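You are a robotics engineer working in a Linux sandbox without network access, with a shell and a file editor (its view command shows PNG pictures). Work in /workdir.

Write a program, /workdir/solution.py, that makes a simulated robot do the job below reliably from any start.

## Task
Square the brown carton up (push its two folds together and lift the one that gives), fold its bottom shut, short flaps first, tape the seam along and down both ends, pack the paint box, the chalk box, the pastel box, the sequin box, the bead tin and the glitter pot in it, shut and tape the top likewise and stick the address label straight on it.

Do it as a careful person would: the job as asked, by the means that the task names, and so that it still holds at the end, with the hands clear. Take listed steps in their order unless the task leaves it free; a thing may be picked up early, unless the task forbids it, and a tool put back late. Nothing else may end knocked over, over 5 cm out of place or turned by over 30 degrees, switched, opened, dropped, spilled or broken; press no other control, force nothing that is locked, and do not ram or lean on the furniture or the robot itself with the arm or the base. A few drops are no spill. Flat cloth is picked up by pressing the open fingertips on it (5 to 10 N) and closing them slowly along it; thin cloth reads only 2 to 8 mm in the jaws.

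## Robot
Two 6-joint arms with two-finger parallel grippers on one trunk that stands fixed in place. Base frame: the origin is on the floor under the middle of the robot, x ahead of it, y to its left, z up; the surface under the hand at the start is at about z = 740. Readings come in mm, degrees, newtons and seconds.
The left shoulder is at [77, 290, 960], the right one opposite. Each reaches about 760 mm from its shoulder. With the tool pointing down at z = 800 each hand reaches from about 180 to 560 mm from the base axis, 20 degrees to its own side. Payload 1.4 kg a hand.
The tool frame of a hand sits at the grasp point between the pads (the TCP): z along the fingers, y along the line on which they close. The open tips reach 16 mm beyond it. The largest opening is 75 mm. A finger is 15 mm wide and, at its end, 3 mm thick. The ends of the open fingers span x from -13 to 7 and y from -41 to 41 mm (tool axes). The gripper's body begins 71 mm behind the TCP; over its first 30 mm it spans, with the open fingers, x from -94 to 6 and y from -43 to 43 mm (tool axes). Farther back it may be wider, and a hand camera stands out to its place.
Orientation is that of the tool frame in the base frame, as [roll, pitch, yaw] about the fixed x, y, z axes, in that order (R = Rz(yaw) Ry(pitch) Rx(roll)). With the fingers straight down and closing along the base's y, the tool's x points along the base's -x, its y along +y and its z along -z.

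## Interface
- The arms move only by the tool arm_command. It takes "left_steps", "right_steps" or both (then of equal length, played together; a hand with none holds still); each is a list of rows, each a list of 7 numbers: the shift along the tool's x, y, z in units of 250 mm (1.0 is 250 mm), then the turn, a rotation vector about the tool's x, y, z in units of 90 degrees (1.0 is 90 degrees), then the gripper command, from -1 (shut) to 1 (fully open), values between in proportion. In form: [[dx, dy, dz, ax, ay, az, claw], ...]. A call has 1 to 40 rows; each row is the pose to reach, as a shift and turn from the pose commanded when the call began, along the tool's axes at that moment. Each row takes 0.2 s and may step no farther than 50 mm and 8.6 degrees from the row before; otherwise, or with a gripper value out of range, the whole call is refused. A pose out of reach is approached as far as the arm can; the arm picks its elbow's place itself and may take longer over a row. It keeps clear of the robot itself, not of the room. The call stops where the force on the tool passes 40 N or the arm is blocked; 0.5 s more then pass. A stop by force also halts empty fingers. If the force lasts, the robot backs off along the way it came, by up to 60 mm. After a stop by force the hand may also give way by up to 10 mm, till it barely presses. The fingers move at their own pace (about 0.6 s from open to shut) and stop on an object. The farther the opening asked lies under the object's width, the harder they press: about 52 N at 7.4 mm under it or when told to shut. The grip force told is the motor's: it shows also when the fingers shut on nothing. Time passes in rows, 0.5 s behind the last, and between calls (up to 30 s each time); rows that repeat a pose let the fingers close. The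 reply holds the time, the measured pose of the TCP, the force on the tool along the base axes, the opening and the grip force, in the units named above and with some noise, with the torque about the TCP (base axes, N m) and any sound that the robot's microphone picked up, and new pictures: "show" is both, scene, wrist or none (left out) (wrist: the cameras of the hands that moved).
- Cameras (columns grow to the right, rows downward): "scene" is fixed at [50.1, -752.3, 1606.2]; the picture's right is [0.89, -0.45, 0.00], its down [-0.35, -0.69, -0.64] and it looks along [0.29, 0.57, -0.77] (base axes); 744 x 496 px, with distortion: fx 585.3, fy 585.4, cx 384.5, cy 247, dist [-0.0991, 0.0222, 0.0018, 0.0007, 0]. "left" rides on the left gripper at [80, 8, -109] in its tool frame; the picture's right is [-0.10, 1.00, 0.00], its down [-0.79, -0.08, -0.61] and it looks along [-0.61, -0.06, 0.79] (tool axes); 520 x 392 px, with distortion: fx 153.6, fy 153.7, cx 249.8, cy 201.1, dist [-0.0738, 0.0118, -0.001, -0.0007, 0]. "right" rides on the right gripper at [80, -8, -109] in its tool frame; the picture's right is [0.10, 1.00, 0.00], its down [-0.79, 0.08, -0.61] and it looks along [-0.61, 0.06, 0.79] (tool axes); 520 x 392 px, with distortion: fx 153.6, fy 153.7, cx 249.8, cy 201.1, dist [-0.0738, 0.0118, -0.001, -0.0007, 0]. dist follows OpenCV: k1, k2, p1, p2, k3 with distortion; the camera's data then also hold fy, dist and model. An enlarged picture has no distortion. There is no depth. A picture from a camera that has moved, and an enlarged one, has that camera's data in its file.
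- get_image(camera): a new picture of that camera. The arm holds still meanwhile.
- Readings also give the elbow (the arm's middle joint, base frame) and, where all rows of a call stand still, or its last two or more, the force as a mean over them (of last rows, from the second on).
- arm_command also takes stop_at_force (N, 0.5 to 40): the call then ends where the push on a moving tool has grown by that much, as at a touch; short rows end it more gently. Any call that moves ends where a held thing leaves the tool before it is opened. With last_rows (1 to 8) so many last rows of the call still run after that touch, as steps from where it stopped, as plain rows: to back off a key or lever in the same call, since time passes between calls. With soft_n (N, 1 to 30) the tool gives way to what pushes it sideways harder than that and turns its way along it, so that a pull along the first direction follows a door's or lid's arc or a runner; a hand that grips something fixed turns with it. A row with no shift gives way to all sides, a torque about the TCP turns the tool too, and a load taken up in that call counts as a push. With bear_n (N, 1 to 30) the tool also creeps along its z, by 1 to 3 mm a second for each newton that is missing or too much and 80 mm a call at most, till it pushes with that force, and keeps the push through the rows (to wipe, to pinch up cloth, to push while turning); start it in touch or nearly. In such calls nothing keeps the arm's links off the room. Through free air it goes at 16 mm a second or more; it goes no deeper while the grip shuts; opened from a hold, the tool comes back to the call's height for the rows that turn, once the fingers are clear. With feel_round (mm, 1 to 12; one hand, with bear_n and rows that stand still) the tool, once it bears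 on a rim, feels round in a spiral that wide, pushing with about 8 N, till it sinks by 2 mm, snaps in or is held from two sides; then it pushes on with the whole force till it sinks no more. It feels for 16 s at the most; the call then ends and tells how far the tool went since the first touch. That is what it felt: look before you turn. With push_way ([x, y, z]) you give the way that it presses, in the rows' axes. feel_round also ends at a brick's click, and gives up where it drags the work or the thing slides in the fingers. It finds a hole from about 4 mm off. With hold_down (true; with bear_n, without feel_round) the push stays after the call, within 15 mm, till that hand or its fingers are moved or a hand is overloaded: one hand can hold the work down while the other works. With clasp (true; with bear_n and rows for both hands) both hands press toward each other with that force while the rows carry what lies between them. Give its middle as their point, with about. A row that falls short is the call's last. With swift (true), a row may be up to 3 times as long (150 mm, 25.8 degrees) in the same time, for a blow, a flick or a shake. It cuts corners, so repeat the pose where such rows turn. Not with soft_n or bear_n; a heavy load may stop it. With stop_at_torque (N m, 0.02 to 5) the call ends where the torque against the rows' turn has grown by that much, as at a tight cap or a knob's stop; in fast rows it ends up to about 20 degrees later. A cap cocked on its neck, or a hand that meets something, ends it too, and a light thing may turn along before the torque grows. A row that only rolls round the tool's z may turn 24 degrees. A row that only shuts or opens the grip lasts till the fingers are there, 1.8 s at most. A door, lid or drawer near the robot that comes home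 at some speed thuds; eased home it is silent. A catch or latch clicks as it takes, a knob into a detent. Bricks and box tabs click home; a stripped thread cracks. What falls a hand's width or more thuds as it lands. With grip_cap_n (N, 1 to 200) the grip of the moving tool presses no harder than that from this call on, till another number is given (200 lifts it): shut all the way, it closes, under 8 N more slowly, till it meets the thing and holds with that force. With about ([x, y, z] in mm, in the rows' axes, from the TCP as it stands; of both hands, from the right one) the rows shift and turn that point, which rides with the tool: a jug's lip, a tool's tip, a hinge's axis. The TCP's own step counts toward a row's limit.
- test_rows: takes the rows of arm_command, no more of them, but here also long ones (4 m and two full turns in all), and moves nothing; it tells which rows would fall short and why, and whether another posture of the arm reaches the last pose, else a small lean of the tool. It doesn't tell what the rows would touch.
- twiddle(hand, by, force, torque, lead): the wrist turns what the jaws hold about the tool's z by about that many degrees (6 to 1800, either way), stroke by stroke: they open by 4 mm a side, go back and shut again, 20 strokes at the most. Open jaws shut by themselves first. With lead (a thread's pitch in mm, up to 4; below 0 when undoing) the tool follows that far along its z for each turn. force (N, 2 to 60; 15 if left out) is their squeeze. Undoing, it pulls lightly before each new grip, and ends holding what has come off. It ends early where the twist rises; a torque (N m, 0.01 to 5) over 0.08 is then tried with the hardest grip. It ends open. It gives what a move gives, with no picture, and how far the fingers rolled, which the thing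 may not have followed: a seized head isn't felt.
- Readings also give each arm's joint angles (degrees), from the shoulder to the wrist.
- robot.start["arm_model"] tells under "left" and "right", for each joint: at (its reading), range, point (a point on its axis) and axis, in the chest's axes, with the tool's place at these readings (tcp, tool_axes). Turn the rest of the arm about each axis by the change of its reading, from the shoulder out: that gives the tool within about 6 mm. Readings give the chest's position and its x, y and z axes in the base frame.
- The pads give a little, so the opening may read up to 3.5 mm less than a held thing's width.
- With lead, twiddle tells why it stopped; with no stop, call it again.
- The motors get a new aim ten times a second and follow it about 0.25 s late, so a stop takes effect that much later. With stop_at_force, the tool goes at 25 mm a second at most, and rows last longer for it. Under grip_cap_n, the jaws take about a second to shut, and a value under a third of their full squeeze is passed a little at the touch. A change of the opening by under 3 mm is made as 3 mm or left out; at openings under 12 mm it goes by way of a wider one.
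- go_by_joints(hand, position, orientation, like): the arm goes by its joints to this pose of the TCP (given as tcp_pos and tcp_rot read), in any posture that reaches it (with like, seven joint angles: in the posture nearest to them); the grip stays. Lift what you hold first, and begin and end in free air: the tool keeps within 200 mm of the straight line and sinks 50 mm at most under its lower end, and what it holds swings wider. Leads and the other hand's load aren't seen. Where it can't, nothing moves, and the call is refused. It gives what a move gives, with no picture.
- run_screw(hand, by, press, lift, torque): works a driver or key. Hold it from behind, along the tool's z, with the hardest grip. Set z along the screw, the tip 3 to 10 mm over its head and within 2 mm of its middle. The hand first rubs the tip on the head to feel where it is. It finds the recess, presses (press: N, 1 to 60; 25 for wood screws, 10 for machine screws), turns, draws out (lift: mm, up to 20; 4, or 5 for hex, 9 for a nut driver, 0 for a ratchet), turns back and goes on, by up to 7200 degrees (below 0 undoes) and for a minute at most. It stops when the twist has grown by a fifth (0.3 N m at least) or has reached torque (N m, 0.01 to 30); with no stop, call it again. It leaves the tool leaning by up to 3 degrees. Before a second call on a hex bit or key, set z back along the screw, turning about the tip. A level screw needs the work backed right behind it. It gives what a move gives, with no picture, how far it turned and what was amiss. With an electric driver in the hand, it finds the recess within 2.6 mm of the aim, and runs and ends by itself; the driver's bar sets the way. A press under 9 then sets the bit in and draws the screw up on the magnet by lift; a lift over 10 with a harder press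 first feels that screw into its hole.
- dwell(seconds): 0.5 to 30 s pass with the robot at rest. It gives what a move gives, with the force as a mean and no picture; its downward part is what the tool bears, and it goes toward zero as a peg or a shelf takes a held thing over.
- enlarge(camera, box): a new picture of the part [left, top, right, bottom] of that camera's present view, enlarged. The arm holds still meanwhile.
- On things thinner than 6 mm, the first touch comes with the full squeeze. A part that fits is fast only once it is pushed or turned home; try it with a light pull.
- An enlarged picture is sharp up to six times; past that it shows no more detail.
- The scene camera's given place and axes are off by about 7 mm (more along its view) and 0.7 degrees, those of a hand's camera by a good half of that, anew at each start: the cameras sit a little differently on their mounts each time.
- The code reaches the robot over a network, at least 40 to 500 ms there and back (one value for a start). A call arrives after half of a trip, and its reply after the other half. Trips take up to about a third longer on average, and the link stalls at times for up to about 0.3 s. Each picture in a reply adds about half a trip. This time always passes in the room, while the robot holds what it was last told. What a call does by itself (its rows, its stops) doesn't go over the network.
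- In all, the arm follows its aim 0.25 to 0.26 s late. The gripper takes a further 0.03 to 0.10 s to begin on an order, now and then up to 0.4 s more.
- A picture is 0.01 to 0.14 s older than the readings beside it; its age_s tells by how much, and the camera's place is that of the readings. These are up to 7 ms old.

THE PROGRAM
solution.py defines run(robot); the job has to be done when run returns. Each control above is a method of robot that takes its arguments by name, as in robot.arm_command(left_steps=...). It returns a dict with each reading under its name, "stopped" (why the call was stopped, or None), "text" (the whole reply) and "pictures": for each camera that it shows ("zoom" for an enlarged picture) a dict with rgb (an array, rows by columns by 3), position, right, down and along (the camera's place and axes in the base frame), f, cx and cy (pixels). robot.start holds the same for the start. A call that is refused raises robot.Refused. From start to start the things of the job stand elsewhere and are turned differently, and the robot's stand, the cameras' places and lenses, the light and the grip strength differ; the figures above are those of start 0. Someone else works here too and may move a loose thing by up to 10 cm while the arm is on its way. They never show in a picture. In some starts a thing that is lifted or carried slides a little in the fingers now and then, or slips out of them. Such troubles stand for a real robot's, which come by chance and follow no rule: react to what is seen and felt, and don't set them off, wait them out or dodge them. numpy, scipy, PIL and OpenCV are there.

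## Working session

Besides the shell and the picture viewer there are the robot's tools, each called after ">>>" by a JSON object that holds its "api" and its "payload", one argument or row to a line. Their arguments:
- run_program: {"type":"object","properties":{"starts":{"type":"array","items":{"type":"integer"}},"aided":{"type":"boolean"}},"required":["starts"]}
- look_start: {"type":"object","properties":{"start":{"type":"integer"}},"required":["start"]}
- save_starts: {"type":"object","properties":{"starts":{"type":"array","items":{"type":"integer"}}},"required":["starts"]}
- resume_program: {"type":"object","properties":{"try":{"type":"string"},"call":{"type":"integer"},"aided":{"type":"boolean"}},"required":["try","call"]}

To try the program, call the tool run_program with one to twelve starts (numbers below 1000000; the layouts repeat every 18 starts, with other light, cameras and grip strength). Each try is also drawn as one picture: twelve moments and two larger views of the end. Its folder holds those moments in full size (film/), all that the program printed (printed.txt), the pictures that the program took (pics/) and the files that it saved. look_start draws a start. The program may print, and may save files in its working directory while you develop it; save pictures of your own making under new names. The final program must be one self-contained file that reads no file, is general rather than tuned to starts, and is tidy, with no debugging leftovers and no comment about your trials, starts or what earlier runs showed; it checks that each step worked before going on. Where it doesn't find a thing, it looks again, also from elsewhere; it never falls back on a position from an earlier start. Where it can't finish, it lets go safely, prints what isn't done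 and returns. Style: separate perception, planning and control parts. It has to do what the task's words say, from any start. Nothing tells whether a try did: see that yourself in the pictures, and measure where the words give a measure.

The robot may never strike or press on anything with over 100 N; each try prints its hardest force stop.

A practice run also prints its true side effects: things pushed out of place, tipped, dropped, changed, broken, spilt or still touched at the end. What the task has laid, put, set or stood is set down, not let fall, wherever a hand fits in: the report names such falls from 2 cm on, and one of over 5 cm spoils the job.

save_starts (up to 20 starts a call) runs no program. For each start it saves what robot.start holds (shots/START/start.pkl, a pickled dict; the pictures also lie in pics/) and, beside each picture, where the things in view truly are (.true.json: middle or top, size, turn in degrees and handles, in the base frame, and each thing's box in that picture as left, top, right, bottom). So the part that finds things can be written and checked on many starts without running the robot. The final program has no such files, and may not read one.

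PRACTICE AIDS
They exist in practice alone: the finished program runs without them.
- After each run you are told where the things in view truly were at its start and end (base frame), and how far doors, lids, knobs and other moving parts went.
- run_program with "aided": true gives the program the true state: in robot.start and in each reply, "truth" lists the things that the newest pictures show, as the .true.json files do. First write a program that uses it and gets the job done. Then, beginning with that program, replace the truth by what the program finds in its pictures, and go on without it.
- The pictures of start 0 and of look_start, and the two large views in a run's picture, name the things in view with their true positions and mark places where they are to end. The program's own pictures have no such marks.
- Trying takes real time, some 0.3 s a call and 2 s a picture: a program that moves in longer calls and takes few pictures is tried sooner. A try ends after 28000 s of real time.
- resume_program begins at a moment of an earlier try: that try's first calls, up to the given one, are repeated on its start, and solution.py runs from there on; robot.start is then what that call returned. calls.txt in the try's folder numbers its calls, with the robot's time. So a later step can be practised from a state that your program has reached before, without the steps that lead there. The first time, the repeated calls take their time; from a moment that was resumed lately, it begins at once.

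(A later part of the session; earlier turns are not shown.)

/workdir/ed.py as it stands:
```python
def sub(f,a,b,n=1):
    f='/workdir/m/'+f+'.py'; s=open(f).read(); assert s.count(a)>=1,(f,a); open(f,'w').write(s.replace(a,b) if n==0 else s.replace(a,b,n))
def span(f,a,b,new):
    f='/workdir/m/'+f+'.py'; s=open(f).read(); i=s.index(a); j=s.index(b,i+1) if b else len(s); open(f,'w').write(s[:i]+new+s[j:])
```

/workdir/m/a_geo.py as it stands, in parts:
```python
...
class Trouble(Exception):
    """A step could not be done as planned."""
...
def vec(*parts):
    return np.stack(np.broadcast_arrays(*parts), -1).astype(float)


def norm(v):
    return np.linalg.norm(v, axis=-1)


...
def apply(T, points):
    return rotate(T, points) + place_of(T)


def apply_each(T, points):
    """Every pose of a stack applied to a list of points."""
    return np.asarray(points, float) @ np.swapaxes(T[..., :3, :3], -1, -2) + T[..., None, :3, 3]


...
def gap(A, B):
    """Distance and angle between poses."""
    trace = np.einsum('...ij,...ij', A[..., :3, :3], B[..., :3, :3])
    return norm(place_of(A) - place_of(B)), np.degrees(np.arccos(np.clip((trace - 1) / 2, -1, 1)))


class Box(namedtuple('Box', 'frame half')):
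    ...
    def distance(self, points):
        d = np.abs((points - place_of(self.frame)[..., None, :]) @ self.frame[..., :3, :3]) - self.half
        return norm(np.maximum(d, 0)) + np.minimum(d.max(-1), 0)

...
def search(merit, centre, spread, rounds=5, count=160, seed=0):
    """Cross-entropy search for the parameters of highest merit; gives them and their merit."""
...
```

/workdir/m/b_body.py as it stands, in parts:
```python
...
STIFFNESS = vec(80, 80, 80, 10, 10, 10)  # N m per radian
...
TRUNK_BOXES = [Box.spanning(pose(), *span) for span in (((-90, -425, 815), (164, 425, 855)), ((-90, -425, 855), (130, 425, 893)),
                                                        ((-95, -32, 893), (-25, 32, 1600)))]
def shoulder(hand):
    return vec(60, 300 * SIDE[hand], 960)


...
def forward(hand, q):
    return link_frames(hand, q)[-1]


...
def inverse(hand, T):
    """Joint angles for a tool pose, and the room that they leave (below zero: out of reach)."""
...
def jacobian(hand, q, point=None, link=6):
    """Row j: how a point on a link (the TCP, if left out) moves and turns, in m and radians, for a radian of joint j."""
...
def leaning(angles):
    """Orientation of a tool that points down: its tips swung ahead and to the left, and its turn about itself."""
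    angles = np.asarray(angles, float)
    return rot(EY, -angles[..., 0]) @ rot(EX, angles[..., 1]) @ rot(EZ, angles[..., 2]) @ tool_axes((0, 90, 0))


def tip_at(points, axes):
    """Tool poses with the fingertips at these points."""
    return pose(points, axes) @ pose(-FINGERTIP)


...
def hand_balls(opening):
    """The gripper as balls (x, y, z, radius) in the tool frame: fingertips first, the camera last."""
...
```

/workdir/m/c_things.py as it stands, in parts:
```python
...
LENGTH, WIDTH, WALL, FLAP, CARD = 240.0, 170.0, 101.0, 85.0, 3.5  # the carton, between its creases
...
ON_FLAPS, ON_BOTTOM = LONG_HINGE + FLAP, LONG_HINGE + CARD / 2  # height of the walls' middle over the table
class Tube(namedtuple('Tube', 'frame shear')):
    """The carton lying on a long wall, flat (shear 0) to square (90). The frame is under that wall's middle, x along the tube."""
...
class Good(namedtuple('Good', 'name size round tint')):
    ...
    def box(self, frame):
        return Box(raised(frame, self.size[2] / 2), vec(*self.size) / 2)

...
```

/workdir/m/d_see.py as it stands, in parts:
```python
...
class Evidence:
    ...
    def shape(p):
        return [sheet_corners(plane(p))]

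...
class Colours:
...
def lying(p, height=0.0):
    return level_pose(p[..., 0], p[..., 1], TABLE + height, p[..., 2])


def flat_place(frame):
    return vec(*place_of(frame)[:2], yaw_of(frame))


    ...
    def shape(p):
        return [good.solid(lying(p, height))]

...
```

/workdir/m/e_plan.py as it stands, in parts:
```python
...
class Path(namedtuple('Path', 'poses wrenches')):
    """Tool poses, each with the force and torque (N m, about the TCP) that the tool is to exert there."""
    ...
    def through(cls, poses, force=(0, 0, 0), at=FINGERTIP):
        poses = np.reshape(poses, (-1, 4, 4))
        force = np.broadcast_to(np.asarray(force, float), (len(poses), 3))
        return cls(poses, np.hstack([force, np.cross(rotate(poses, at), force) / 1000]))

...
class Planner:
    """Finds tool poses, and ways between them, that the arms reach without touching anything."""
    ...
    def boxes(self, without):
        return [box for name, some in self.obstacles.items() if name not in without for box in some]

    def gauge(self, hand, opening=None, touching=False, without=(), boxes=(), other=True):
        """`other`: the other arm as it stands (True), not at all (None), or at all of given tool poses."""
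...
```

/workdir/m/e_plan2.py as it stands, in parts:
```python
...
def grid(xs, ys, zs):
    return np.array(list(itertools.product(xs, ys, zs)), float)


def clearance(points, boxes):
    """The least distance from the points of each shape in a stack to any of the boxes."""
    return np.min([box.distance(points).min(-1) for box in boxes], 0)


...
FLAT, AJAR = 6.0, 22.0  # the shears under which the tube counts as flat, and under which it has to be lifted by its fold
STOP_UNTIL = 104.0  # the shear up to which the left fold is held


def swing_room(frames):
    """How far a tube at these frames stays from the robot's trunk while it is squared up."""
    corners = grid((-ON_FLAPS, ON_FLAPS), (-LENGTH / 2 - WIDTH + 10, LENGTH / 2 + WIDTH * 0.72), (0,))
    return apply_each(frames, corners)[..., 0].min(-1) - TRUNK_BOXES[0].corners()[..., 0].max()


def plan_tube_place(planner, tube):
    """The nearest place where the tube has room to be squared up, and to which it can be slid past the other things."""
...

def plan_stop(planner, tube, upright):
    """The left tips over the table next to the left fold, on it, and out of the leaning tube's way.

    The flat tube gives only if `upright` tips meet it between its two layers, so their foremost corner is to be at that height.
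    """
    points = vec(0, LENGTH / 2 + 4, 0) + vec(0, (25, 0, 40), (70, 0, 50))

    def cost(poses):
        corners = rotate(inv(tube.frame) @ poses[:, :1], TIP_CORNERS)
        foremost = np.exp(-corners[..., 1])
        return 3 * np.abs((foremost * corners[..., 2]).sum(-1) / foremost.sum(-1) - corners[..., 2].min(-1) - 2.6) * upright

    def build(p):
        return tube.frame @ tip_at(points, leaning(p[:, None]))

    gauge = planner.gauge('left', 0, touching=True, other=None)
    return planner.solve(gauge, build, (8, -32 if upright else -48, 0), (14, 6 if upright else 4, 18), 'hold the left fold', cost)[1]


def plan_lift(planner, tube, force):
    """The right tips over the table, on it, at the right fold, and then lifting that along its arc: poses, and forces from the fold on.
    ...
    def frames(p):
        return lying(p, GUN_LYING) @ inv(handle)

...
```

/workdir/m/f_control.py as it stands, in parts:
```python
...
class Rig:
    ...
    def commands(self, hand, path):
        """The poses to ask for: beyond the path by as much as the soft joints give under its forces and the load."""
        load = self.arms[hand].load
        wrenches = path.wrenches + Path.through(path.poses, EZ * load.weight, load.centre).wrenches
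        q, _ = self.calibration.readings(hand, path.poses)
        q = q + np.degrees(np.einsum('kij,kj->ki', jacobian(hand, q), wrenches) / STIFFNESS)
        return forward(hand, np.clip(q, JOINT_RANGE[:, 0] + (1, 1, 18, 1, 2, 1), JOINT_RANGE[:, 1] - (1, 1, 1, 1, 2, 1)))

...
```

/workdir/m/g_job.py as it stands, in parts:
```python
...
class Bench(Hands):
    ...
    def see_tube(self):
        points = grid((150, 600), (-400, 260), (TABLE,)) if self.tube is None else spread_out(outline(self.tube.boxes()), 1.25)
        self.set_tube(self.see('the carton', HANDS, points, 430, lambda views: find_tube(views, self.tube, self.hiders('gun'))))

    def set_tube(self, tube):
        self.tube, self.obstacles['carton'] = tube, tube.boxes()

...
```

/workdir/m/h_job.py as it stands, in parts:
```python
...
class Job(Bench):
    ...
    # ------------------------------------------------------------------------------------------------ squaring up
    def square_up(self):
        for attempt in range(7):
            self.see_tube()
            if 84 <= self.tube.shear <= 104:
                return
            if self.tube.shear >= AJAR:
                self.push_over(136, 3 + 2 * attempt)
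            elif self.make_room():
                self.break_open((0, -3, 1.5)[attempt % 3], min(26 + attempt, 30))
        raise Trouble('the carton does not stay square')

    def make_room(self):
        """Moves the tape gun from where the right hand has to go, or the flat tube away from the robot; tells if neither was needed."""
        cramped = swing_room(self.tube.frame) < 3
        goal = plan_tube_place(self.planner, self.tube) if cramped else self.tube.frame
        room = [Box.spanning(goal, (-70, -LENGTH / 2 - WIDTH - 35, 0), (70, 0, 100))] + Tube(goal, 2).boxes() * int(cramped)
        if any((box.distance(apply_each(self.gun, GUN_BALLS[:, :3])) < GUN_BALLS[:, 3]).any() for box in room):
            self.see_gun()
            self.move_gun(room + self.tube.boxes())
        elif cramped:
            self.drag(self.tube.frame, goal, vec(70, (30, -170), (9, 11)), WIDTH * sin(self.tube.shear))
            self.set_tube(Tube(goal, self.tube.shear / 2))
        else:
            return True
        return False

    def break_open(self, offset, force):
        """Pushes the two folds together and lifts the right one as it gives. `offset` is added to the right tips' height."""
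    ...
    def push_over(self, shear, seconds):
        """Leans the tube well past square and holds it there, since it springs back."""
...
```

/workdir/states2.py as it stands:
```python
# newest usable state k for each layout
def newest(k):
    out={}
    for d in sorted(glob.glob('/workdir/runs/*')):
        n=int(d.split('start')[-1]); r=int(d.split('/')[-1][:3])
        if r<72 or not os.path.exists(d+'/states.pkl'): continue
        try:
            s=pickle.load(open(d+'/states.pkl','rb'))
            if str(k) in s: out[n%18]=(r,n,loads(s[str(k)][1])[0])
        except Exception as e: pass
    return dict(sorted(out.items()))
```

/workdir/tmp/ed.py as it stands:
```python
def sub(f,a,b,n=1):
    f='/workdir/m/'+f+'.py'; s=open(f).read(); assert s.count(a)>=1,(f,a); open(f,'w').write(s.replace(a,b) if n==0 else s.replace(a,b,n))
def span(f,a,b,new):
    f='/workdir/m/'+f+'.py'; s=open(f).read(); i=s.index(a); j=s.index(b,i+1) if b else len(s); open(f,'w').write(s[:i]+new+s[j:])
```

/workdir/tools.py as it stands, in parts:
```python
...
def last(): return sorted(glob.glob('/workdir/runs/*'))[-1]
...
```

```bash
cd /workdir && ./S 86 26 | head; sed -n '/== 2/,$p' runs/086_start26/dev.txt | sed -n 4,32p | cut -c1-210; grep -h "spans" runs/086*/dev.txt | tr '\n' ' '
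```

```text
#### runs/086_start26
==0 0; ==1 38; ==2 54; 
  ! 90 arm_command stopped in row 6 (right hand): the arm was blocked; the commanded pose is now the measured one
  TROUBLE 90 Trouble(a move was stopped: stopped in row 6 (right hand): the arm was blocked; the commanded pose is now the measured one) 7 [square_up:
  ! 115 arm_command stopped in row 6 (right hand): the arm was blocked; the commanded pose is now the measured one
  TROUBLE 115 Trouble(a move was stopped: stopped in row 6 (right hand): the arm was blocked; the commanded pose is now the measured one) 7 [square_up
  ! 140 arm_command stopped in row 6 (right hand): the arm was blocked; the commanded pose is now the measured one
  TROUBLE 140 Trouble(a move was stopped: stopped in row 6 (right hand): the arm was blocked; the commanded pose is now the measured one) 7 [square_up
  ! 165 arm_command stopped in row 6 (right hand): the arm was blocked; the commanded pose is now the measured one
  TROUBLE 165 Trouble(a move was stopped: stopped in row 6 (right hand): the arm was blocked; the commanded pose is now the measured one) 7 [square_up
     fit [483.  59.  12.  -3.] 0.96 0.98
  SEE 58 tube [483.5  58.8  11.8] 3 | T0 bb:0 bt:0 fb:0 ft:0 lb:0 lt:0 lw:2
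  mv 59 r [ 445. -353.  956.] err [-0.  1.  4.] 0d F [ 0. -0.  0.] w [0. 0. 0.] o 0.0
     fit [ 525. -317.   21.] 0.65 0.93
     fit [ 522. -317.   21.] 0.77 0.92
  SEE 60 gun [ 643.7 -334.1   21.1] err [-1.5  5.1  1.1]
  mv 61 r [ 457. -371.  823.] err [0. 0. 1.] 0d F [-6. -0. -0.] w [0. 0. 0.] o 51.9
     fit [ 526. -318.   21.] 0.71 0.82
     fit [ 525. -317.   22.] 0.76 0.86
  mv 63 r [ 462. -371.  754.] err [2. 1. 3.] 0d F [-1. -0.  2.] w [0. 0. 0.] o 51.9
  mv 64 r [ 462. -371.  754.] err [1. 1. 3.] 0d F [-1.  0.  1.] w [0. 0. 0.] o 21.8
  mv 65 r [ 459. -372.  836.] err [-1.  0. -5.] 1d F [-1.  1. -7.] w [0. 0. 0.] o 21.8
  mv 66 r [ 375. -411.  818.] err [-2.  1. -3.] 1d F [ 2. -0. -3.] w [0. 0. 0.] o 21.8
  mv 69 r [ 376. -413.  766.] err [ 0. -1.  3.] 1d F [-0.  1. -2.] w [0. 0. 0.] o 21.8
  mv 70 r [ 375. -412.  755.] err [-2. -0.  5.] 0d F [-3. -0.  4.] w [0. 0. 0.] o 21.8
  mv 71 r [ 375. -413.  753.] err [-1. -1.  4.] 0d F [-2. -0.  2.] w [0. 0. 0.] o 51.7
  mv 72 r [ 375. -412.  819.] err [-2. -0. -2.] 1d F [-0. -1. -3.] w [0. 0. 0.] o 51.7
  mv 73 r [ 375. -412.  821.] err [-1. -1. -0.] 0d F [-0.  0. -0.] w [0. 0. 0.] o 0.0
  mv 74 l [ 412.   80. 1007.] err [-1. -1.  2.] 0d F [ 0. -0.  1.] w [0. 0. 0.] o 0.0
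  mv 76 r [ 398. -111. 1015.] err [ 1. -0. -3.] 0d F [-0. -0.  0.] w [0. 0. 0.] o 0.0
     fit [484.  59.  12.  -3.] 0.96 0.98
  SEE 77 tube [484.1  59.4  11.6] 3 | T0 bb:0 bt:0 fb:0 ft:0 lb:0 lt:0 lw:2
  mv 78 l [456. 204. 812.] err [ 2. -1.  2.] 0d F [-0.  0.  1.] w [0. 0. 0.] o 0.0
  mv 79 r [ 549. -252.  802.] err [0. 2. 1.] 1d F [-3.  1. -1.] w [0. 0. 0.] o 0.0
  mv 80 l [462. 179. 756.] err [ 3. -1.  4.] 1d F [-0.  0.  0.] w [0. 0. 0.] o 0.0
  mv 80 r [ 545. -240.  756.] err [-0. -2.  4.] 0d F [ 1. -0.  0.] w [0. 0. 0.] o 0.0
  mv 81 l [454. 185. 737.] err [-5.  4. -3.] 2d F [-3.  0.  5.] w [ 0.  0. -5.] o 0.0
  mv 81 r [ 538. -240.  737.] err [-7. -2. -3.] 2d F [-4. -1.  4.] w [ 0.  0. -4.] o 0.0
  mv 82 l [453. 185. 736.] err [-6.  4. -4.] 2d F [-0.  1.  9.] w [ 0.  0. -8.] o 0.0
   spans 1 375.83140790298563    spans 12 281.5277206985429    spans 12 267.96055779423875    spans 12 264.06637247915296    spans 11 337.1499257990509    spans 9 331.66409617204295    spans 7 351.49362329995324    spans 7 350.4882760164512    spans 9 349.2151792701718    spans 7 352.76109949012255    spans 9 350.04998393323734    spans 7 350.07890512683207    spans 12 264.0667618982666    spans 12 259.2587747408703    spans 12 261.9863928265578    spans 12 266.23412277929043    spans 12 266.8999622281946    spans 11 335.32012763017275    spans 9 327.11328135966914    spans 8 410.794742993358    spans 12 260.3822192500655 
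```

```bash
cd /workdir && ./py - <<'E'
from t import *
exec(open('states2.py').read())
_solve=Planner.solve; last={}
def solve(self,gauge,build,centre,spread,what,cost=None,least=-3.0):
    b,P=_solve(self,gauge,build,centre,spread,what,cost,least); last['b']=b; last['m']=gauge(inverse(gauge.hand,P)[0]).min(); return b,P
Planner.solve=solve
for l,(r,n,j) in newest(2).items():
    t=j.tube; o='%d '%l
    if swing_room(t.frame)<3: j.set_tube(Tube(plan_tube_place(j.planner,t),2)); t=j.tube; o+='moved '
    for up,sh in ((True,(30,45,60)),(False,(60,75,90,104))):
        try:
            P=plan_stop(j.planner,t,up); q=inverse('left',P[1:2])[0]
            g=[j.planner.gauge('left',0,touching=True,other=None,without=list(j.obstacles),boxes=Tube(t.frame,s).boxes())(q)[0] for s in sh]
            o+=' | %s m %.0f sw %s'%(last['b'].round(),last['m'],np.round(g))
        except Trouble as e: o+=' | none'
    lift,forces=plan_lift(j.planner,t,26); c=j.rig.commands('right',Path.through(lift[2:],forces)); d,a=gap(c,lift[2:])
    q=inverse('right',lift[2:])[0]; dq=np.degrees(np.einsum('kij,kj->ki', jacobian('right', q), Path.through(lift[2:],forces).wrenches) / STIFFNESS)
    print(o,'defl %.0f %.0f'%(d.max(),a.max()),dq[4].round())
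E
grep -n "STIFFNESS =" m/*.py; sed -n '/== 2/,$p' runs/086_start26/dev.txt | sed -n 33,52p | cut -c1-210
```

```text
0 moved  | [  1. -26.   1.] m 14 sw [15. 15. 11.] | [ 21. -43.  -8.] m 4 sw [  9.   9.   6. -10.] defl 156 37 [  5.   2.   5.  20. -23.   6.]
1  | [-14. -26. -15.] m 2 sw [12. 11.  7.] | [-16. -43. -21.] m 0 sw [  5.   5.   3. -12.] defl 133 32 [  6.   2.   3.  11. -26.   5.]
2  | [  1. -26.   2.] m 14 sw [14. 14. 11.] | [ 13. -47.  -8.] m 7 sw [ 7.  7.  7. -1.] defl 95 25 [  4.  -0.  -1.  -6. -25.   6.]
3  | [  8. -19.   2.] m 0 sw [16. 13.  9.] | [ 20. -34. -64.] m 2 sw [  8.  -7. -22. -28.] defl 119 28 [  7.   1.   1.   1. -25.   6.]
4  | [ 11. -27.  11.] m 14 sw [14. 14. 13.] | [ 17. -46.  -4.] m 7 sw [ 7.  7.  7. -0.] defl 96 25 [  5.   0.  -0.  -3. -25.   6.]
5  | [  2. -26.   3.] m 14 sw [14. 14. 12.] | [  6. -46.  -6.] m 7 sw [7. 7. 7. 0.] defl 130 27 [  7.   1.   1.   0. -27.   6.]
6 moved  | [  2. -27.   5.] m 14 sw [14. 14. 12.] | [ 10. -46.  -6.] m 7 sw [ 7.  7.  7. -0.] defl 103 31 [  5.   0.  -1.  -4. -26.   6.]
7  | [  2. -26.   4.] m 14 sw [14. 14. 12.] | [ 10. -46.  -7.] m 7 sw [ 7.  7.  7. -0.] defl 148 35 [  8.   2.   3.  10. -26.   6.]
m/b_body.py:6:STIFFNESS = vec(80, 80, 80, 10, 10, 10)  # N m per radian
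  mv 82 r [ 542. -236.  738.] err [-3. -1. -2.] 1d F [ 3. -1. -0.] w [0. 0. 0.] o 0.0
  mv 83 l [453. 186. 736.] err [-6.  5. -4.] 2d F [-0.  0.  9.] w [ 0.  0. -8.] o 0.0
  mv 83 r [ 542. -236.  738.] err [-3. -2. -4.] 1d F [ 0. -1. -1.] w [0. 0. 0.] o 0.0
  mv 84 l [453. 186. 736.] err [-6.  5. -4.] 2d F [-0.  1.  8.] w [ 0.  0. -8.] o 0.0
  mv 84 r [ 542. -235.  738.] err [-2. -1. -5.] 1d F [ 2.  0. -1.] w [0. 0. 0.] o 0.0
  mv 85 l [453. 186. 735.] err [-6.  5. -5.] 2d F [ 1.  1. 11.] w [  0.   0. -12.] o 0.0
  mv 85 r [ 537. -215.  742.] err [-5. 10. -3.] 2d F [ 3. -3. -1.] w [-1.  4.  0.] o 0.0
  mv 86 l [453. 186. 735.] err [-6.  5. -5.] 2d F [-0.  2. 17.] w [  0.  -2. -17.] o 0.0
  mv 86 r [ 542. -210.  744.] err [ 1.  4. -0.] 2d F [ 4. -9. -1.] w [-2.  9.  1.] o 0.0
  mv 87 l [453. 186. 735.] err [-6.  5. -5.] 2d F [-0.  3. 16.] w [  0.  -2. -17.] o 0.0
  mv 87 r [ 540. -210.  757.] err [ 0.  2. -6.] 1d F [ 5. -8. -2.] w [-2.  9. -0.] o 0.0
  mv 88 l [452. 184. 735.] err [-7.  3. -5.] 2d F [-5. 11. 19.] w [  2. -11. -20.] o 0.0
  mv 88 r [ 539. -205.  762.] err [-1.  8. -1.] 2d F [  2. -16.   1.] w [-4. 18. -2.] o 0.0
  mv 89 l [452. 183. 736.] err [-7.  2. -4.] 2d F [-4. 16. 18.] w [  3. -16. -20.] o 0.0
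  mv 89 r [ 539. -202.  759.] err [-1. 10. -2.] 2d F [  7. -22.   1.] w [-5. 22. -3.] o 0.0
  ! 90 arm_command stopped in row 6 (right hand): the arm was blocked; the commanded pose is now the measured one
  mv 90 l [449. 187. 738.] err [0. 0. 0.] 0d F [-3. 19. 20.] w [0. 0. 0.] o 0.0
  mv 90 r [ 545. -217.  756.] err [0. 0. 0.] 0d F [  4. -24.   2.] w [0. 0. 0.] o 0.0
  TROUBLE 90 Trouble('a move was stopped: stopped in row 6 (right hand): the arm was blocked; the commanded pose is now the measured one') 7 ['attempt:2080', 'square_up:2101', 'break_open:2139', '<genexpr>:2139
  mv 91 l [449. 186. 800.] err [-0. -1. -8.] 1d F [ 0.  0. -2.] w [0. 0. 0.] o 0.0Traceback (most recent call last):
  File "<stdin>", line 16, in <module>
  File "/workdir/m/e_plan2.py", line 71, in plan_lift
    poses = planner.solve(gauge, lambda p: tube.frame @ tip_at(points, leaning(p[:, None])), (5, 15, 0), (14, 2, 8), 'lift the right fold')[1]
            ~~~~~~~~~~~~~^^^^^^^^^^^^^^^^^^^^^^^^^^^^^^^^^^^^^^^^^^^^^^^^^^^^^^^^^^^^^^^^^^^^^^^^^^^^^^^^^^^^^^^^^^^^^^^^^^^^^^^^^^^^^^^^^^
  File "<stdin>", line 5, in solve
  File "/workdir/m/e_plan.py", line 106, in solve
    raise Trouble(f'the {gauge.hand} arm has no room to {what}')
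t.Trouble: the right arm has no room to lift the right fold
```

```bash
cd /workdir && ./py - <<'E'
from t import *
exec(open('states2.py').read())
_solve=Planner.solve; last={}
def solve(self,gauge,build,centre,spread,what,cost=None,least=-3.0):
    b,P=_solve(self,gauge,build,centre,spread,what,cost,least); last['b']=b; last['m']=gauge(inverse(gauge.hand,P)[0]).min(); return b,P
Planner.solve=solve
for l,(r,n,j) in newest(2).items():
    t=j.tube; o='%d '%l; j.obstacles['gun']=[]
    if swing_room(t.frame)<3: j.set_tube(Tube(plan_tube_place(j.planner,t),2)); t=j.tube; o+='moved %s '%flat_place(t.frame).round()
    for up,sh in ((True,(60,)),(False,(75,90,104))):
        if l<8: break
        try:
            P=plan_stop(j.planner,t,up); q=inverse('left',P[1:2])[0]
            g=[j.planner.gauge('left',0,touching=True,other=None,without=list(j.obstacles),boxes=Tube(t.frame,s).boxes())(q)[0] for s in sh]
            o+=' | %s m %.0f sw %s'%(last['b'].round(),last['m'],np.round(g))
        except Trouble as e: o+=' | none'
    lift,forces=plan_lift(j.planner,t,26); c=j.rig.commands('right',Path.through(lift[2:],forces)); d,a=gap(c,lift[2:])
    q=inverse('right',lift[2:])[0]; dq=np.degrees(np.einsum('kij,kj->ki', jacobian('right', q), Path.through(lift[2:],forces).wrenches) / STIFFNESS)
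    print(o,last['b'].round(),'defl %.0f %.0f'%(d.max(),a.max()),dq[4].round(),'q',q[4].round())
E
```

```text
0 moved [ 331. -113.   -0.]  [ 5. 15. -0.] defl 136 33 [  5.   2.   4.  16. -23.   6.] q [-26.  29. 117.  36.  74. -27.]
1  [ 5. 15. -0.] defl 119 26 [  6.   2.   2.   9. -25.   6.] q [-20.  33. 111.  35.  74. -15.]
2  [-5. 15. -1.] defl 95 25 [  4.  -0.  -1.  -6. -25.   6.] q [ -8.  24. 129.  30.  74.   9.]
3  [ 7. 15. -0.] defl 119 28 [  7.   1.   1.   1. -25.   6.] q [  6.  39. 100.  35.  75.  -2.]
4  [ 5. 15.  0.] defl 96 25 [  5.   0.  -0.  -3. -25.   6.] q [-16.  22. 130.  22.  75.   5.]
5  [ 7. 15. -0.] defl 126 28 [  7.   1.   1.   3. -25.   6.] q [ 8. 40. 98. 37. 74. -6.]
6 moved [332.  62.   0.]  [ 5. 15.  0.] defl 99 28 [  5.   0.  -0.  -3. -25.   6.] q [  5.  23. 128.  23.  75.   5.]
7  [ 9. 15.  0.] defl 135 29 [  8.   2.   2.   8. -25.   6.] q [-10.  48.  84.  43.  74. -13.]
8  | [  3. -27.   6.] m 14 sw [12.] | [ 10. -46.  -7.] m 7 sw [ 7.  7. -1.] [20. 15. -0.] defl 150 28 [  9.   1.   1.   5. -25.   6.] q [ 3. 49. 83. 30. 73. -7.]
9  | [  3. -27.   6.] m 14 sw [12.] | [ 10. -46.  -7.] m 7 sw [ 7.  7. -1.] [ 6. 15.  0.] defl 113 29 [  6.   1.   2.   6. -25.   6.] q [-10.  34. 108.  34.  74. -10.]
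10  | [ -0. -26.  -1.] m 9 sw [11.] | [ 13. -42. -28.] m 1 sw [ 10.  -0. -18.] [ 5. 15.  0.] defl 110 26 [  6.   1.   1.   1. -25.   6.] q [ -2.  33. 111.  31.  75.  -2.]
11  | [  2. -26.   4.] m 14 sw [11.] | [  9. -43. -24.] m 3 sw [ 10.   2. -23.] [ 6. 15.  0.] defl 107 26 [  6.   1.   1.   2. -25.   6.] q [ -2.  27. 121.  28.  75.  -4.]
12  | [ -1. -16. -20.] m 0 sw [2.] | [  1. -28. -71.] m 0 sw [-18. -22. -38.] [ 6. 15.  0.] defl 120 28 [  5.  -0.  -2. -11. -23.   6.] q [  7.  28. 120.  22.  78.  18.]
13 moved [333. -30.   0.]  | [  2. -27.   5.] m 14 sw [12.] | [ 10. -46.  -7.] m 7 sw [ 7.  7. -1.] [ 5. 15.  0.] defl 107 26 [  5.   1.   2.   8. -25.   6.] q [-12.  25. 125.  29.  74. -13.]
14  | [  7. -25.   8.] m 13 sw [12.] | [ 11. -47.  -8.] m 7 sw [ 7.  7. -1.] [ 6. 15.  0.] defl 122 31 [  5.   2.   3.  12. -24.   6.] q [-20.  28. 118.  33.  74. -20.]
15  | [  2. -27.   4.] m 14 sw [12.] | [  5. -45. -15.] m 7 sw [ 8.  6. -9.] [ 5. 15. -0.] defl 106 26 [  6.   1.   1.   0. -25.   6.] q [ -4.  31. 114.  30.  75.  -1.]
16  | [ -2. -23.  -9.] m 0 sw [9.] | [  8. -34. -63.] m 2 sw [ -6. -21. -28.] [ 5. 15.  0.] defl 106 27 [  5.   0.  -0.  -3. -25.   6.] q [ -5.  24. 127.  24.  75.   5.]
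17  | [  2. -26.   5.] m 14 sw [12.] | [  6. -46.  -4.] m 6 sw [6. 6. 1.] [13. 15. -0.] defl 143 27 [  8.   1.   1.   5. -25.   6.] q [12. 47. 85. 37. 73. -8.]
```

```bash
cd /workdir && ./py - <<'E'
from ed import *
span('e_plan2','def swing_room(frames):','def plan_stop(',
'''def squaring_room(planner, frames):
    """By how much a tube at these frames has room to be squared up: at the robot's trunk, for the left hand, and in the right arm's reach."""
    corners = grid((-ON_FLAPS, ON_FLAPS), (-LENGTH / 2 - WIDTH + 10, LENGTH / 2 + WIDTH * 0.72), (0,))
    trunk = apply_each(frames, corners)[..., 0].min(-1) - TRUNK_BOXES[0].corners()[..., 0].max()
    balls = hand_balls(0)
    centres = apply_each(frames @ tip_at(vec(0, LENGTH / 2 + 4, 0), leaning(vec(8, -45, -5))), balls[:, :3])
    hand = np.min([(box.distance(centres) - balls[:, 3]).min(-1) for box in planner.boxes(['gun', 'carton'])], 0)
    return trunk - 3, hand, 450 - norm((apply(frames, (0, -LENGTH / 2 - WIDTH, 0)) - shoulder('right'))[..., :2])


def plan_tube_place(planner, tube):
    """The nearest place where the tube has room to be squared up, and to which it can be slid past the other things."""
    boxes = planner.boxes(['gun', 'carton'])
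    here, face = flat_place(tube.frame), grid(np.linspace(-ON_FLAPS, ON_FLAPS, 10), np.linspace(-LENGTH / 2 - WIDTH, LENGTH / 2, 14), (5,))

    def merit(p):
        halfway, there = (clearance(apply_each(lying(here + share * (p - here)), face), boxes) for share in (0.5, 1))
        rooms = np.minimum([*squaring_room(planner, lying(p)), halfway, there], 22)
        return 2 * rooms.sum(0) + 0.5 * np.minimum(there, 50) - 0.2 * norm((p - here) * (1, 1, 4))

    return lying(search(merit, here, vec(45, 30, 8), 8)[0])


''')
sub('e_plan2',"""    gauge = planner.gauge('left', 0, touching=True, other=None)
    return planner.solve(gauge, build, (8, -32""","""    gauge = planner.gauge('left', 0, touching=True, boxes=tube._replace(shear=60 if upright else 90).boxes(), other=None)
    return planner.solve(gauge, build, (8, -32""")
E
grep -n "def search" -A22 m/a_geo.py; ./py - <<'E'
from t import *
exec(open('states2.py').read())
_solve=Planner.solve; last={}
def solve(self,gauge,build,centre,spread,what,cost=None,least=-3.0):
    b,P=_solve(self,gauge,build,centre,spread,what,cost,least); last['b']=b; last['m']=gauge(inverse(gauge.hand,P)[0]).min(); return b,P
Planner.solve=solve
for l,(r,n,j) in newest(2).items():
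    t=j.tube; rooms=np.array(squaring_room(j.planner,t.frame)); o='%d %s %s'%(l,flat_place(t.frame).round(),rooms.round()); j.obstacles['gun']=[]
    if rooms.min()<0: j.set_tube(Tube(plan_tube_place(j.planner,t),2)); t=j.tube; o+=' moved %s %s'%(flat_place(t.frame).round(),np.round(squaring_room(j.planner,t.frame)))
    for up in (True,False):
        try: P=plan_stop(j.planner,t,up); o+=' | %s m %.0f'%(last['b'].round(),last['m'])
        except Trouble as e: o+=' | none'
    lift,forces=plan_lift(j.planner,t,26); c=j.rig.commands('right',Path.through(lift[2:],forces)); d,a=gap(c,lift[2:])
    print(o,'defl %.0f'%(d.max()))
E
```

```text
158:def search(merit, centre, spread, rounds=5, count=160, seed=0):
159-    """Cross-entropy search for the parameters of highest merit; gives them and their merit."""
160-    random = np.random.default_rng(seed)
161-    best, scatter = np.asarray(centre, float), np.diag(spread).astype(float)
162-    mean = best
163-    for _ in range(rounds):
164-        tried = np.vstack([best, mean, mean + random.standard_normal((count, len(scatter))) @ scatter])
165-        merits = merit(tried)
166-        order = np.argsort(-merits)[:count // 8]
167-        best, mean = tried[order[0]], tried[order].mean(0)
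168-        scatter = np.vstack([0.85 * (tried[order] - mean) / np.sqrt(len(order)), 0.4 * scatter])
169-    return best, merits[order[0]]
170-
171-
0 [ 255. -108.    2.] [-56.  14. 224.] moved [ 326. -170.    0.] [ 22.  23. 139.] | [  2. -28.   3.] m 12 | [ 11. -46.  -7.] m 7 defl 152
1 [396. -84.  -5.] [ 71.  -9. 129.] moved [ 381. -183.   -6.] [ 47.  22. 115.] | [  3. -28.   6.] m 13 | [ 10. -46.  -8.] m 7 defl 140
2 [381.  -2. -16.] [  5.   7. 209.] | [  2. -28.   5.] m 12 | [ 13. -46.  -6.] m 7 defl 95
3 [385.  72.   9.] [ 47. -14.  72.] moved [418.  22.  -3.] [102.  22. 103.] | [  2. -28.   4.] m 12 | [ 11. -47.  -7.] m 7 defl 111
4 [439. -61. -21.] [ 43.  20. 175.] | [ 12. -28.  12.] m 13 | [ 16. -46.  -4.] m 7 defl 96
5 [361.  75.  13.] [ 6. 10. 72.] | [  2. -29.   5.] m 13 | [  6. -46.  -6.] m 7 defl 126
6 [314. 114.  15.] [-48.  -1.  95.] moved [328.  65.   1.] [ 22.  29. 169.] | [  3. -28.   5.] m 13 | [ 11. -46.  -7.] m 7 defl 99
7 [468. -41.   3.] [154.  20.  28.] | [  2. -27.   5.] m 12 | [ 11. -47.  -7.] m 7 defl 135
8 [483.  61.  10.] [139.  27. -30.] moved [464.  48.   4.] [144.  28.  22.] | [  3. -28.   6.] m 13 | [ 11. -46.  -7.] m 7 defl 132
9 [398. -26.  -0.] [ 94.  35. 112.] | [  2. -28.   4.] m 12 | [ 11. -46.  -7.] m 7 defl 113
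10 [397.  23.  -0.] [ 92.  -6. 113.] moved [375. -35.   5.] [ 52.  22. 111.] | [  2. -28.   4.] m 12 | [ 11. -46.  -7.] m 7 defl 121
11 [349.  24.   2.] [ 37.  -1. 150.] moved [341. -32.   3.] [ 24.  22. 152.] | [  3. -28.   5.] m 13 | [ 10. -46.  -7.] m 7 defl 116
12 [435.  76. -11.] [ 81. -17. 118.] moved [384.  32.  -3.] [ 64.  22. 140.] | [  2. -28.   4.] m 12 | [ 11. -46.  -7.] m 7 defl 107
13 [294. -31.   7.] [-38.  29. 180.] moved [329. -51.   1.] [ 22.  22. 174.] | [  3. -28.   5.] m 13 | [ 11. -46.  -7.] m 7 defl 113
14 [349. -80.  -1.] [ 41.   6. 158.] | [  6. -25.   8.] m 11 | [ 11. -46.  -8.] m 7 defl 122
15 [402.   9.  -3.] [ 83.   7. 124.] | [  2. -29.   5.] m 13 | [  5. -45. -13.] m 7 defl 106
16 [394.   9. -10.] [ 46. -10. 163.] moved [385. -76. -11.] [ 31.  22. 173.] | [  3. -28.   6.] m 13 | [ 11. -46.  -7.] m 7 defl 115
17 [386. 106.  20.] [ 9. 15.  6.] | [  2. -28.   4.] m 12 | [  6. -46.  -4.] m 6 defl 143
```

```bash
cd /workdir && grep -n "def jacobian" -A22 m/b_body.py; grep -n "STIFFNESS" m/*.py
```

```text
63:def jacobian(hand, q, point=None, link=6):
64-    """Row j: how a point on a link (the TCP, if left out) moves and turns, in m and radians, for a radian of joint j."""
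65-    frames = link_frames(hand, q)
66-    point = apply(frames[link], np.zeros(3) if point is None else point)
67-    axes = np.stack([rotate(frame, axis) * (j <= link) for j, (frame, axis) in enumerate(zip(frames, joint_axes(hand)))], -2)
68-    levers = np.stack([point - place_of(frame) for frame in frames[:6]], -2) / 1000
69-    return np.concatenate([np.cross(axes, levers), axes], -1)
70-
71-
72-def gravity_torques(hand, q):
73-    return sum(-9.81 * mass * jacobian(hand, q, centre, link)[..., 2] for link, centre, mass in LINK_MASSES)
74-
75-
76-def point_stiffness(hand, q, point):
77-    """N per mm with which the soft joints hold a point of the tool in place."""
78-    J = jacobian(hand, q, point)[:, :3]
79-    return np.linalg.inv(J.T @ (J / STIFFNESS[:, None]) + 1e-3 * np.eye(3)) / 1000
80-
81-
82-def tool_axes(angles):
83-    """Tool orientation from the fingers' heading, downward pitch and roll (0: camera underneath)."""
84-    angles = np.asarray(angles, float)
85-    return rot(EZ, angles[..., 0]) @ rot(EY, angles[..., 1]) @ rot(EX, angles[..., 2]) @ TOOL_AXES
m/b_body.py:6:STIFFNESS = vec(80, 80, 80, 10, 10, 10)  # N m per radian
m/b_body.py:79:    return np.linalg.inv(J.T @ (J / STIFFNESS[:, None]) + 1e-3 * np.eye(3)) / 1000
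m/f_control.py:61:        q = q + np.degrees(np.einsum('kij,kj->ki', jacobian(hand, q), wrenches) / STIFFNESS)
```

```bash
cd /workdir && ./py - <<'E'
from ed import *
sub('b_body','def point_stiffness(','''def joint_give(hand, q, wrenches):
    """Degrees by which the soft joints give while the tool exerts these forces and torques."""
    return np.degrees(np.einsum('...ij,...j->...i', jacobian(hand, q), wrenches) / STIFFNESS)


def point_stiffness(''')
sub('f_control',"q = q + np.degrees(np.einsum('kij,kj->ki', jacobian(hand, q), wrenches) / STIFFNESS)","q = q + joint_give(hand, q, wrenches)")
span('e_plan2','def squaring_room(','def plan_stop(',
'''def strongest_push(frames):
    """N with which the right arm can push the fold of a tube at these frames, before it trails its command too far."""
    tools = np.reshape(frames, (-1, 4, 4)) @ tip_at(vec(0, -LENGTH / 2 - WIDTH, 25), leaning(vec(6, 15, 0)))
    q, room = inverse('right', tools)
    trailing = gap(forward('right', q + joint_give('right', q, Path.through(tools, FOLD_GIVES * frames[..., :3, 1]).wrenches)), tools)[0]
    return np.reshape(FOLD_GIVES * MOST_TRAILING / trailing + np.minimum(room - 6, 0), frames.shape[:-2])


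def squaring_room(planner, frames):
    """The margins that a tube at these frames leaves for being squared up: at the robot's trunk, to the left hand and to the right arm."""
    corners = grid((-ON_FLAPS, ON_FLAPS), (-LENGTH / 2 - WIDTH + 10, LENGTH / 2 + WIDTH * 0.72), (0,))
    trunk = apply_each(frames, corners)[..., 0].min(-1) - TRUNK_BOXES[0].corners()[..., 0].max()
    balls = hand_balls(0)
    centres = apply_each(frames @ tip_at(vec(0, LENGTH / 2 + 4, 0), leaning(vec(8, -45, -5))), balls[:, :3])
    hand = np.min([(box.distance(centres) - balls[:, 3]).min(-1) for box in planner.boxes(['gun', 'carton'])], 0)
    return np.array([trunk - 3, 1.5 * (hand + 2), 8 * (strongest_push(frames) - FOLD_GIVES)])


def plan_tube_place(planner, tube):
    """The nearest place where the tube has room to be squared up, and to which it can be slid past the other things."""
    boxes = planner.boxes(['gun', 'carton'])
    here, face = flat_place(tube.frame), grid(np.linspace(-ON_FLAPS, ON_FLAPS, 10), np.linspace(-LENGTH / 2 - WIDTH, LENGTH / 2, 14), (5,))

    def merit(p):
        halfway, there = (clearance(apply_each(lying(here + share * (p - here)), face), boxes) for share in (0.5, 1))
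        rooms = np.minimum([*squaring_room(planner, lying(p)), halfway, there], 24)
        return 2 * rooms.sum(0) + 0.3 * np.minimum(there, 50) - 0.2 * norm((p - here) * (1, 1, 4))

    return lying(search(merit, here, vec(45, 30, 8), 8)[0])


''')
sub('e_plan2',"STOP_UNTIL = 104.0","FOLD_GIVES, MOST_TRAILING = 26.0, 143.0  # N that open the flat tube; mm by which an arm may trail its command\nSTOP_UNTIL = 104.0")
E
cat > tmp/q.py <<'E'
from t import *
exec(open('states2.py').read())
_solve=Planner.solve; last={}
def solve(self,gauge,build,centre,spread,what,cost=None,least=-3.0):
    b,P=_solve(self,gauge,build,centre,spread,what,cost,least); last['b']=b; last['m']=gauge(inverse(gauge.hand,P)[0]).min(); return b,P
Planner.solve=solve
for l,(r,n,j) in newest(2).items():
    t=j.tube; rooms=np.array(squaring_room(j.planner,t.frame)); o='%d %s %s'%(l,flat_place(t.frame).round(),rooms.round()); j.obstacles['gun']=[]
    if rooms.min()<0: j.set_tube(Tube(plan_tube_place(j.planner,t),2)); t=j.tube; o+=' moved %s %s'%(flat_place(t.frame).round(),np.round(squaring_room(j.planner,t.frame)))
    for up in (True,False):
        try: P=plan_stop(j.planner,t,up); o+=' | %s m %.0f'%(last['b'].round(),last['m'])
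        except Trouble as e: o+=' | none'
    F=strongest_push(t.frame); lift,forces=plan_lift(j.planner,t,F); c=j.rig.commands('right',Path.through(lift[2:],forces)); d,a=gap(c,lift[2:])
    print(o,'F %.0f defl %.0f'%(F,d.max()))
E
./py - < tmp/q.py
```

```text
0 [ 255. -108.    2.] [-56.  24.  -3.] moved [ 361. -123.   -7.] [24. 16. 24.] | [  2. -28.   4.] m 12 | [ 10. -45. -10.] m 7 F 29 defl 142
1 [396. -84.  -5.] [ 71. -10.  35.] moved [ 378. -138.  -10.] [27. 24. 26.] | [  3. -28.   6.] m 13 | [ 10. -46.  -7.] m 7 F 29 defl 137
2 [381.  -2. -16.] [ 5. 14. 93.] | [  2. -28.   5.] m 12 | [ 13. -46.  -6.] m 7 F 38 defl 134
3 [385.  72.   9.] [ 47. -17.  33.] moved [383.  26.  10.] [41. 24. 27.] | [  2. -28.   4.] m 12 | [ 10. -46.  -6.] m 7 F 29 defl 138
4 [439. -61. -21.] [43. 33. 84.] | [ 12. -28.  12.] m 13 | [ 16. -46.  -4.] m 7 F 37 defl 133
5 [361.  75.  13.] [ 6. 18. 31.] | [  2. -29.   5.] m 13 | [  6. -46.  -6.] m 7 F 30 defl 143
6 [314. 114.  15.] [-48.   2.  46.] moved [333.  60.   1.] [24. 53. 78.] | [  2. -28.   3.] m 12 | [ 11. -46.  -7.] m 7 F 36 defl 134
7 [468. -41.   3.] [154.  33.   6.] | [  2. -27.   5.] m 12 | [ 11. -47.  -7.] m 7 F 27 defl 139
8 [483.  61.  10.] [139.  43. -11.] moved [455.  45.   1.] [149.  50.  24.] | [  3. -28.   6.] m 13 | [ 11. -46.  -7.] m 7 F 29 defl 139
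9 [398. -26.  -0.] [94. 55. 41.] | [  2. -28.   4.] m 12 | [ 11. -46.  -7.] m 7 F 31 defl 135
10 [397.  23.  -0.] [92. -6. 53.] moved [376.   1.   4.] [56. 24. 43.] | [  2. -28.   4.] m 12 | [ 11. -47.  -8.] m 7 F 31 defl 136
11 [349.  24.   2.] [37.  1. 67.] | [  3. -27.   6.] m 12 | [  8. -43. -22.] m 2 F 34 defl 138
12 [435.  76. -11.] [ 81. -22.  35.] moved [403.  36.  -7.] [67. 24. 65.] | [  3. -28.   7.] m 13 | [ 10. -47.  -7.] m 7 F 34 defl 138
13 [294. -31.   7.] [-38.  47.  39.] moved [328. -33.   0.] [24. 31. 56.] | [  2. -28.   4.] m 12 | [ 10. -47.  -7.] m 7 F 33 defl 134
14 [349. -80.  -1.] [41. 12. 30.] | [  6. -25.   8.] m 11 | [ 11. -46.  -8.] m 7 F 30 defl 138
15 [402.   9.  -3.] [83. 14. 59.] | [  2. -29.   5.] m 13 | [  5. -45. -13.] m 7 F 33 defl 134
16 [394.   9. -10.] [ 46. -11.  79.] moved [384. -64. -11.] [30. 24. 69.] | [  3. -28.   6.] m 13 | [ 10. -46.  -7.] m 7 F 35 defl 143
17 [386. 106.  20.] [ 9. 26.  2.] | [  2. -28.   4.] m 12 | [  6. -46.  -4.] m 6 F 26 defl 144
```

```bash
cd /workdir && ./py - <<'E'
from ed import *
span('h_job','    def square_up(self):','        goal = plan_tube_place',
'''    def square_up(self):
        for attempt in range(9):
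            self.see_tube()
            if 84 <= self.tube.shear <= 104:
                return
            if not self.make_room():
                continue
            if self.tube.shear >= AJAR:
                self.push_over(136, 3 + 2 * attempt)
            else:
                self.break_open((0, 0, 0, -3, 1.5)[attempt % 5], min(FOLD_GIVES + 0.6 * attempt, strongest_push(self.tube.frame)))
        raise Trouble('the carton does not stay square')

    def make_room(self):
        """Moves the tape gun from where the right hand has to go, or the tube to a better place; tells if neither was needed."""
        cramped = squaring_room(self.planner, self.tube.frame).min() < (0 if self.tube.shear < FLAT else -20)
''')
E
sed -n '/== 2/,$p' runs/086_start18/dev.txt | grep -n "spans 1 " ; sed -n '/== 2/,$p' runs/086_start18/dev.txt | grep -B26 -A8 "spans 1 " | cut -c1-130;  sed -n '/== 2/,$p' runs/086_start18/dev.txt | grep "SEE" | head -12 | cut -c1-150
```

```text
88:   spans 1 375.83140790298563
  mv 101 l [402. -80. 746.] err [ 1.  1. -0.] 0d F [-4.  2.  7.] w [ 3. -2. -8.] o 0.0
  mv 101 r [ 401. -279.  752.] err [-1.  2. -0.] 1d F [-4.  0.  7.] w [ 3.  1. -8.] o 0.0
  mv 102 l [401. -79. 781.] err [-2.  1. -5.] 0d F [ 3. -4. -3.] w [0. 0. 0.] o 0.0
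  mv 102 r [ 398. -279.  788.] err [-3.  1. -4.] 0d F [-2.  1. -1.] w [0. 0. 0.] o 0.0
  mv 103 l [ 310.  -45. 1018.] err [ 2. -2. -4.] 1d F [1. 0. 0.] w [0. 0. 0.] o 0.0
  mv 105 r [ 259. -243.  997.] err [-2. -0. -2.] 1d F [ 0. -0. -1.] w [0. 0. 0.] o 0.0
     fit [ 328. -115.    1.   -2.] 0.96 0.95
  SEE 106 tube [ 327.6 -114.7    0.8] 2 | T0 mid [ 329.5 -195.   747. ] yaw 0.7 bb:0 bt:0 fb:-0 ft:0 lb:0 lw:2 rb:-0 rt:-0
  mv 107 l [327.  33. 813.] err [ 1. -1.  3.] 1d F [-0.  1.  1.] w [0. 0. 0.] o 0.0
  mv 108 r [ 330. -434.  801.] err [-2.  1.  0.] 0d F [-1.  1.  0.] w [0. 0. 0.] o 0.0
  mv 109 l [324.  10. 754.] err [-1.  1.  2.] 0d F [-2.  1.  1.] w [0. 0. 0.] o 0.0
  mv 109 r [ 331. -421.  753.] err [-1. -3.  1.] 0d F [-0. -1.  0.] w [0. 0. 0.] o 0.0
  mv 110 l [321.  19. 734.] err [-5.  9. -6.] 3d F [0. 0. 4.] w [ 0.  0. -5.] o 0.0
  mv 110 r [ 330. -420.  738.] err [-2. -1. -2.] 0d F [-0. -0.  3.] w [ 0.  0. -4.] o 0.0
  mv 111 l [321.  19. 733.] err [-5. 10. -7.] 3d F [1. 1. 8.] w [ 0.  0. -8.] o 0.0
  mv 111 r [ 331. -415.  742.] err [-1. -1. -3.] 0d F [ 2. -2. -2.] w [0. 0. 0.] o 0.0
  mv 112 l [321.  19. 733.] err [-5. 10. -7.] 3d F [ 1. -0.  7.] w [ 0.  0. -8.] o 0.0
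  mv 112 r [ 331. -415.  744.] err [-1. -0. -3.] 0d F [-0. -1. -2.] w [0. 0. 0.] o 0.0
  mv 113 l [321.  19. 733.] err [-5. 10. -7.] 3d F [1. 0. 7.] w [ 0.  0. -8.] o 0.0
  mv 113 r [ 331. -415.  745.] err [-1. -0. -3.] 0d F [ 1. -1. -2.] w [0. 0. 0.] o 0.0
  mv 114 l [320.  20. 732.] err [-5. 10. -8.] 3d F [ 1. -1. 10.] w [  0.   0. -12.] o 0.0
  mv 114 r [ 328. -396.  747.] err [-3.  9. -1.] 3d F [ 2. -5. -1.] w [-0.  4.  0.] o 0.0
  mv 115 l [320.  20. 732.] err [-6. 11. -8.] 3d F [-0.  1. 14.] w [  0.  -2. -17.] o 0.0
  mv 115 r [ 335. -392.  748.] err [4. 3. 0.] 2d F [  1. -10.   0.] w [-0.  9.  1.] o 0.0
  mv 116 l [320.  20. 732.] err [-6. 11. -8.] 3d F [ 0.  1. 14.] w [  0.  -2. -17.] o 0.0
  mv 116 r [ 316. -354.  770.] err [-15.  40.   3.] 10d F [ 2. -2. -2.] w [-0.  9. -0.] o 0.0
   spans 1 375.83140790298563
  mv 117 l [320.  20. 732.] err [-6. 11. -8.] 3d F [ 1. -0. 10.] w [  0.   0. -13.] o 0.0
  mv 117 r [ 318. -365.  767.] err [-13.  29.   1.] 7d F [-1.  1. -0.] w [-0.  5.  0.] o 0.0
  mv 118 l [324.  14. 738.] err [-2.  5. -6.] 1d F [1. 1. 1.] w [0. 0. 0.] o 0.0
  mv 118 r [ 332. -411.  766.] err [-0.  3.  0.] 0d F [-1.  0. -0.] w [0. 0. 0.] o 0.0
  mv 119 l [324.  49. 789.] err [-1. -0. -1.] 1d F [ 4. -2. -4.] w [0. 0. 0.] o 0.0
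  mv 119 r [ 330. -411.  812.] err [-2.  2. -4.] 1d F [ 1.  0. -1.] w [0. 0. 0.] o 0.0
  mv 120 l [ 275.  -87. 1026.] err [-0. -1. -3.] 0d F [ 0.  1. -2.] w [0. 0. 0.] o 0.0
  mv 122 r [ 274. -246.  968.] err [ 0.  1. -3.] 1d F [ 0. -0.  0.] w [0. 0. 0.] o 0.0
  SEE 60 tube [ 256.7 -106.5    2.5] 1 | T0 mid [ 264. -187.  747.] yaw 1.4 bb:0 fb:0 lb:0 lw:2 rb:-0 rt:-0
  SEE 62 gun [ 500.3 -522.3   14.3] err [ 0.7 -0.3  1.3]
  SEE 79 tube [ 258.3 -108.     3. ] 3 | T0 mid [ 264. -187.  747.] yaw 1.4 bb:0 fb:0 lb:0 lw:2 rb:-0 rt:-0
  SEE 106 tube [ 327.6 -114.7    0.8] 2 | T0 mid [ 329.5 -195.   747. ] yaw 0.7 bb:0 bt:0 fb:-0 ft:0 lb:0 lw:2 rb:-0 rt:-0
  SEE 123 tube [ 330.1 -108.6    1.8] 3 | T0 bb:0 bt:0 fb:0 lb:0 rb:0 rt:-0
  SEE 156 tube [ 336.7 -107.     0.3] 37 | T0 mid [ 336.5 -172.5  796.5] yaw 0.2 bb:0 bt:0 lb:0 lw:39 rb:0 rt:-0
  SEE 171 tube [ 330.8 -123.    -1.8] 95 | T0 mid [ 332.  -112.5  828.5] yaw -2.4 bb:0 bt:0 lb:0 lw:94 rb:0 rt:-0
  SEE 175 tube [ 330.4 -120.8   -1.9] 94 | T0 mid [ 332.  -112.5  828.5] yaw -2.4 bb:0 bt:0 lb:0 lw:94 rb:0
  SEE 186 carton [ 384.6 -118.3   -3.4] [0. 0. 0. 0.] sk -9 | T90 mid [ 386. -114.  876.] yaw -3.8 bb:0 fb:0 lb:0 lw:80 rb:0 rt:-0
  SEE 190 carton [ 384.4 -118.4   -3. ] [0. 0. 0. 0.] sk -9 | T90 mid [ 386. -114.  876.] yaw -3.8 bb:0 fb:0 lb:0 lw:80 rb:0
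  SEE 209 carton [ 381.4 -115.8   -3.1] [0. 0. 0. 0.] sk 1 | T90 mid [ 384.5 -111.   876. ] yaw -3.0 bb:0 fb:0 lb:0 lw:90 rb:0
  SEE 235 carton [ 381.4 -115.4   -2.5] [90.  0. 88.  0.] sk 0 | T90 mid [ 384.5 -111.   876. ] yaw -3.0 bb:0 fb:0 lb:88 lw:90 rb:89
```

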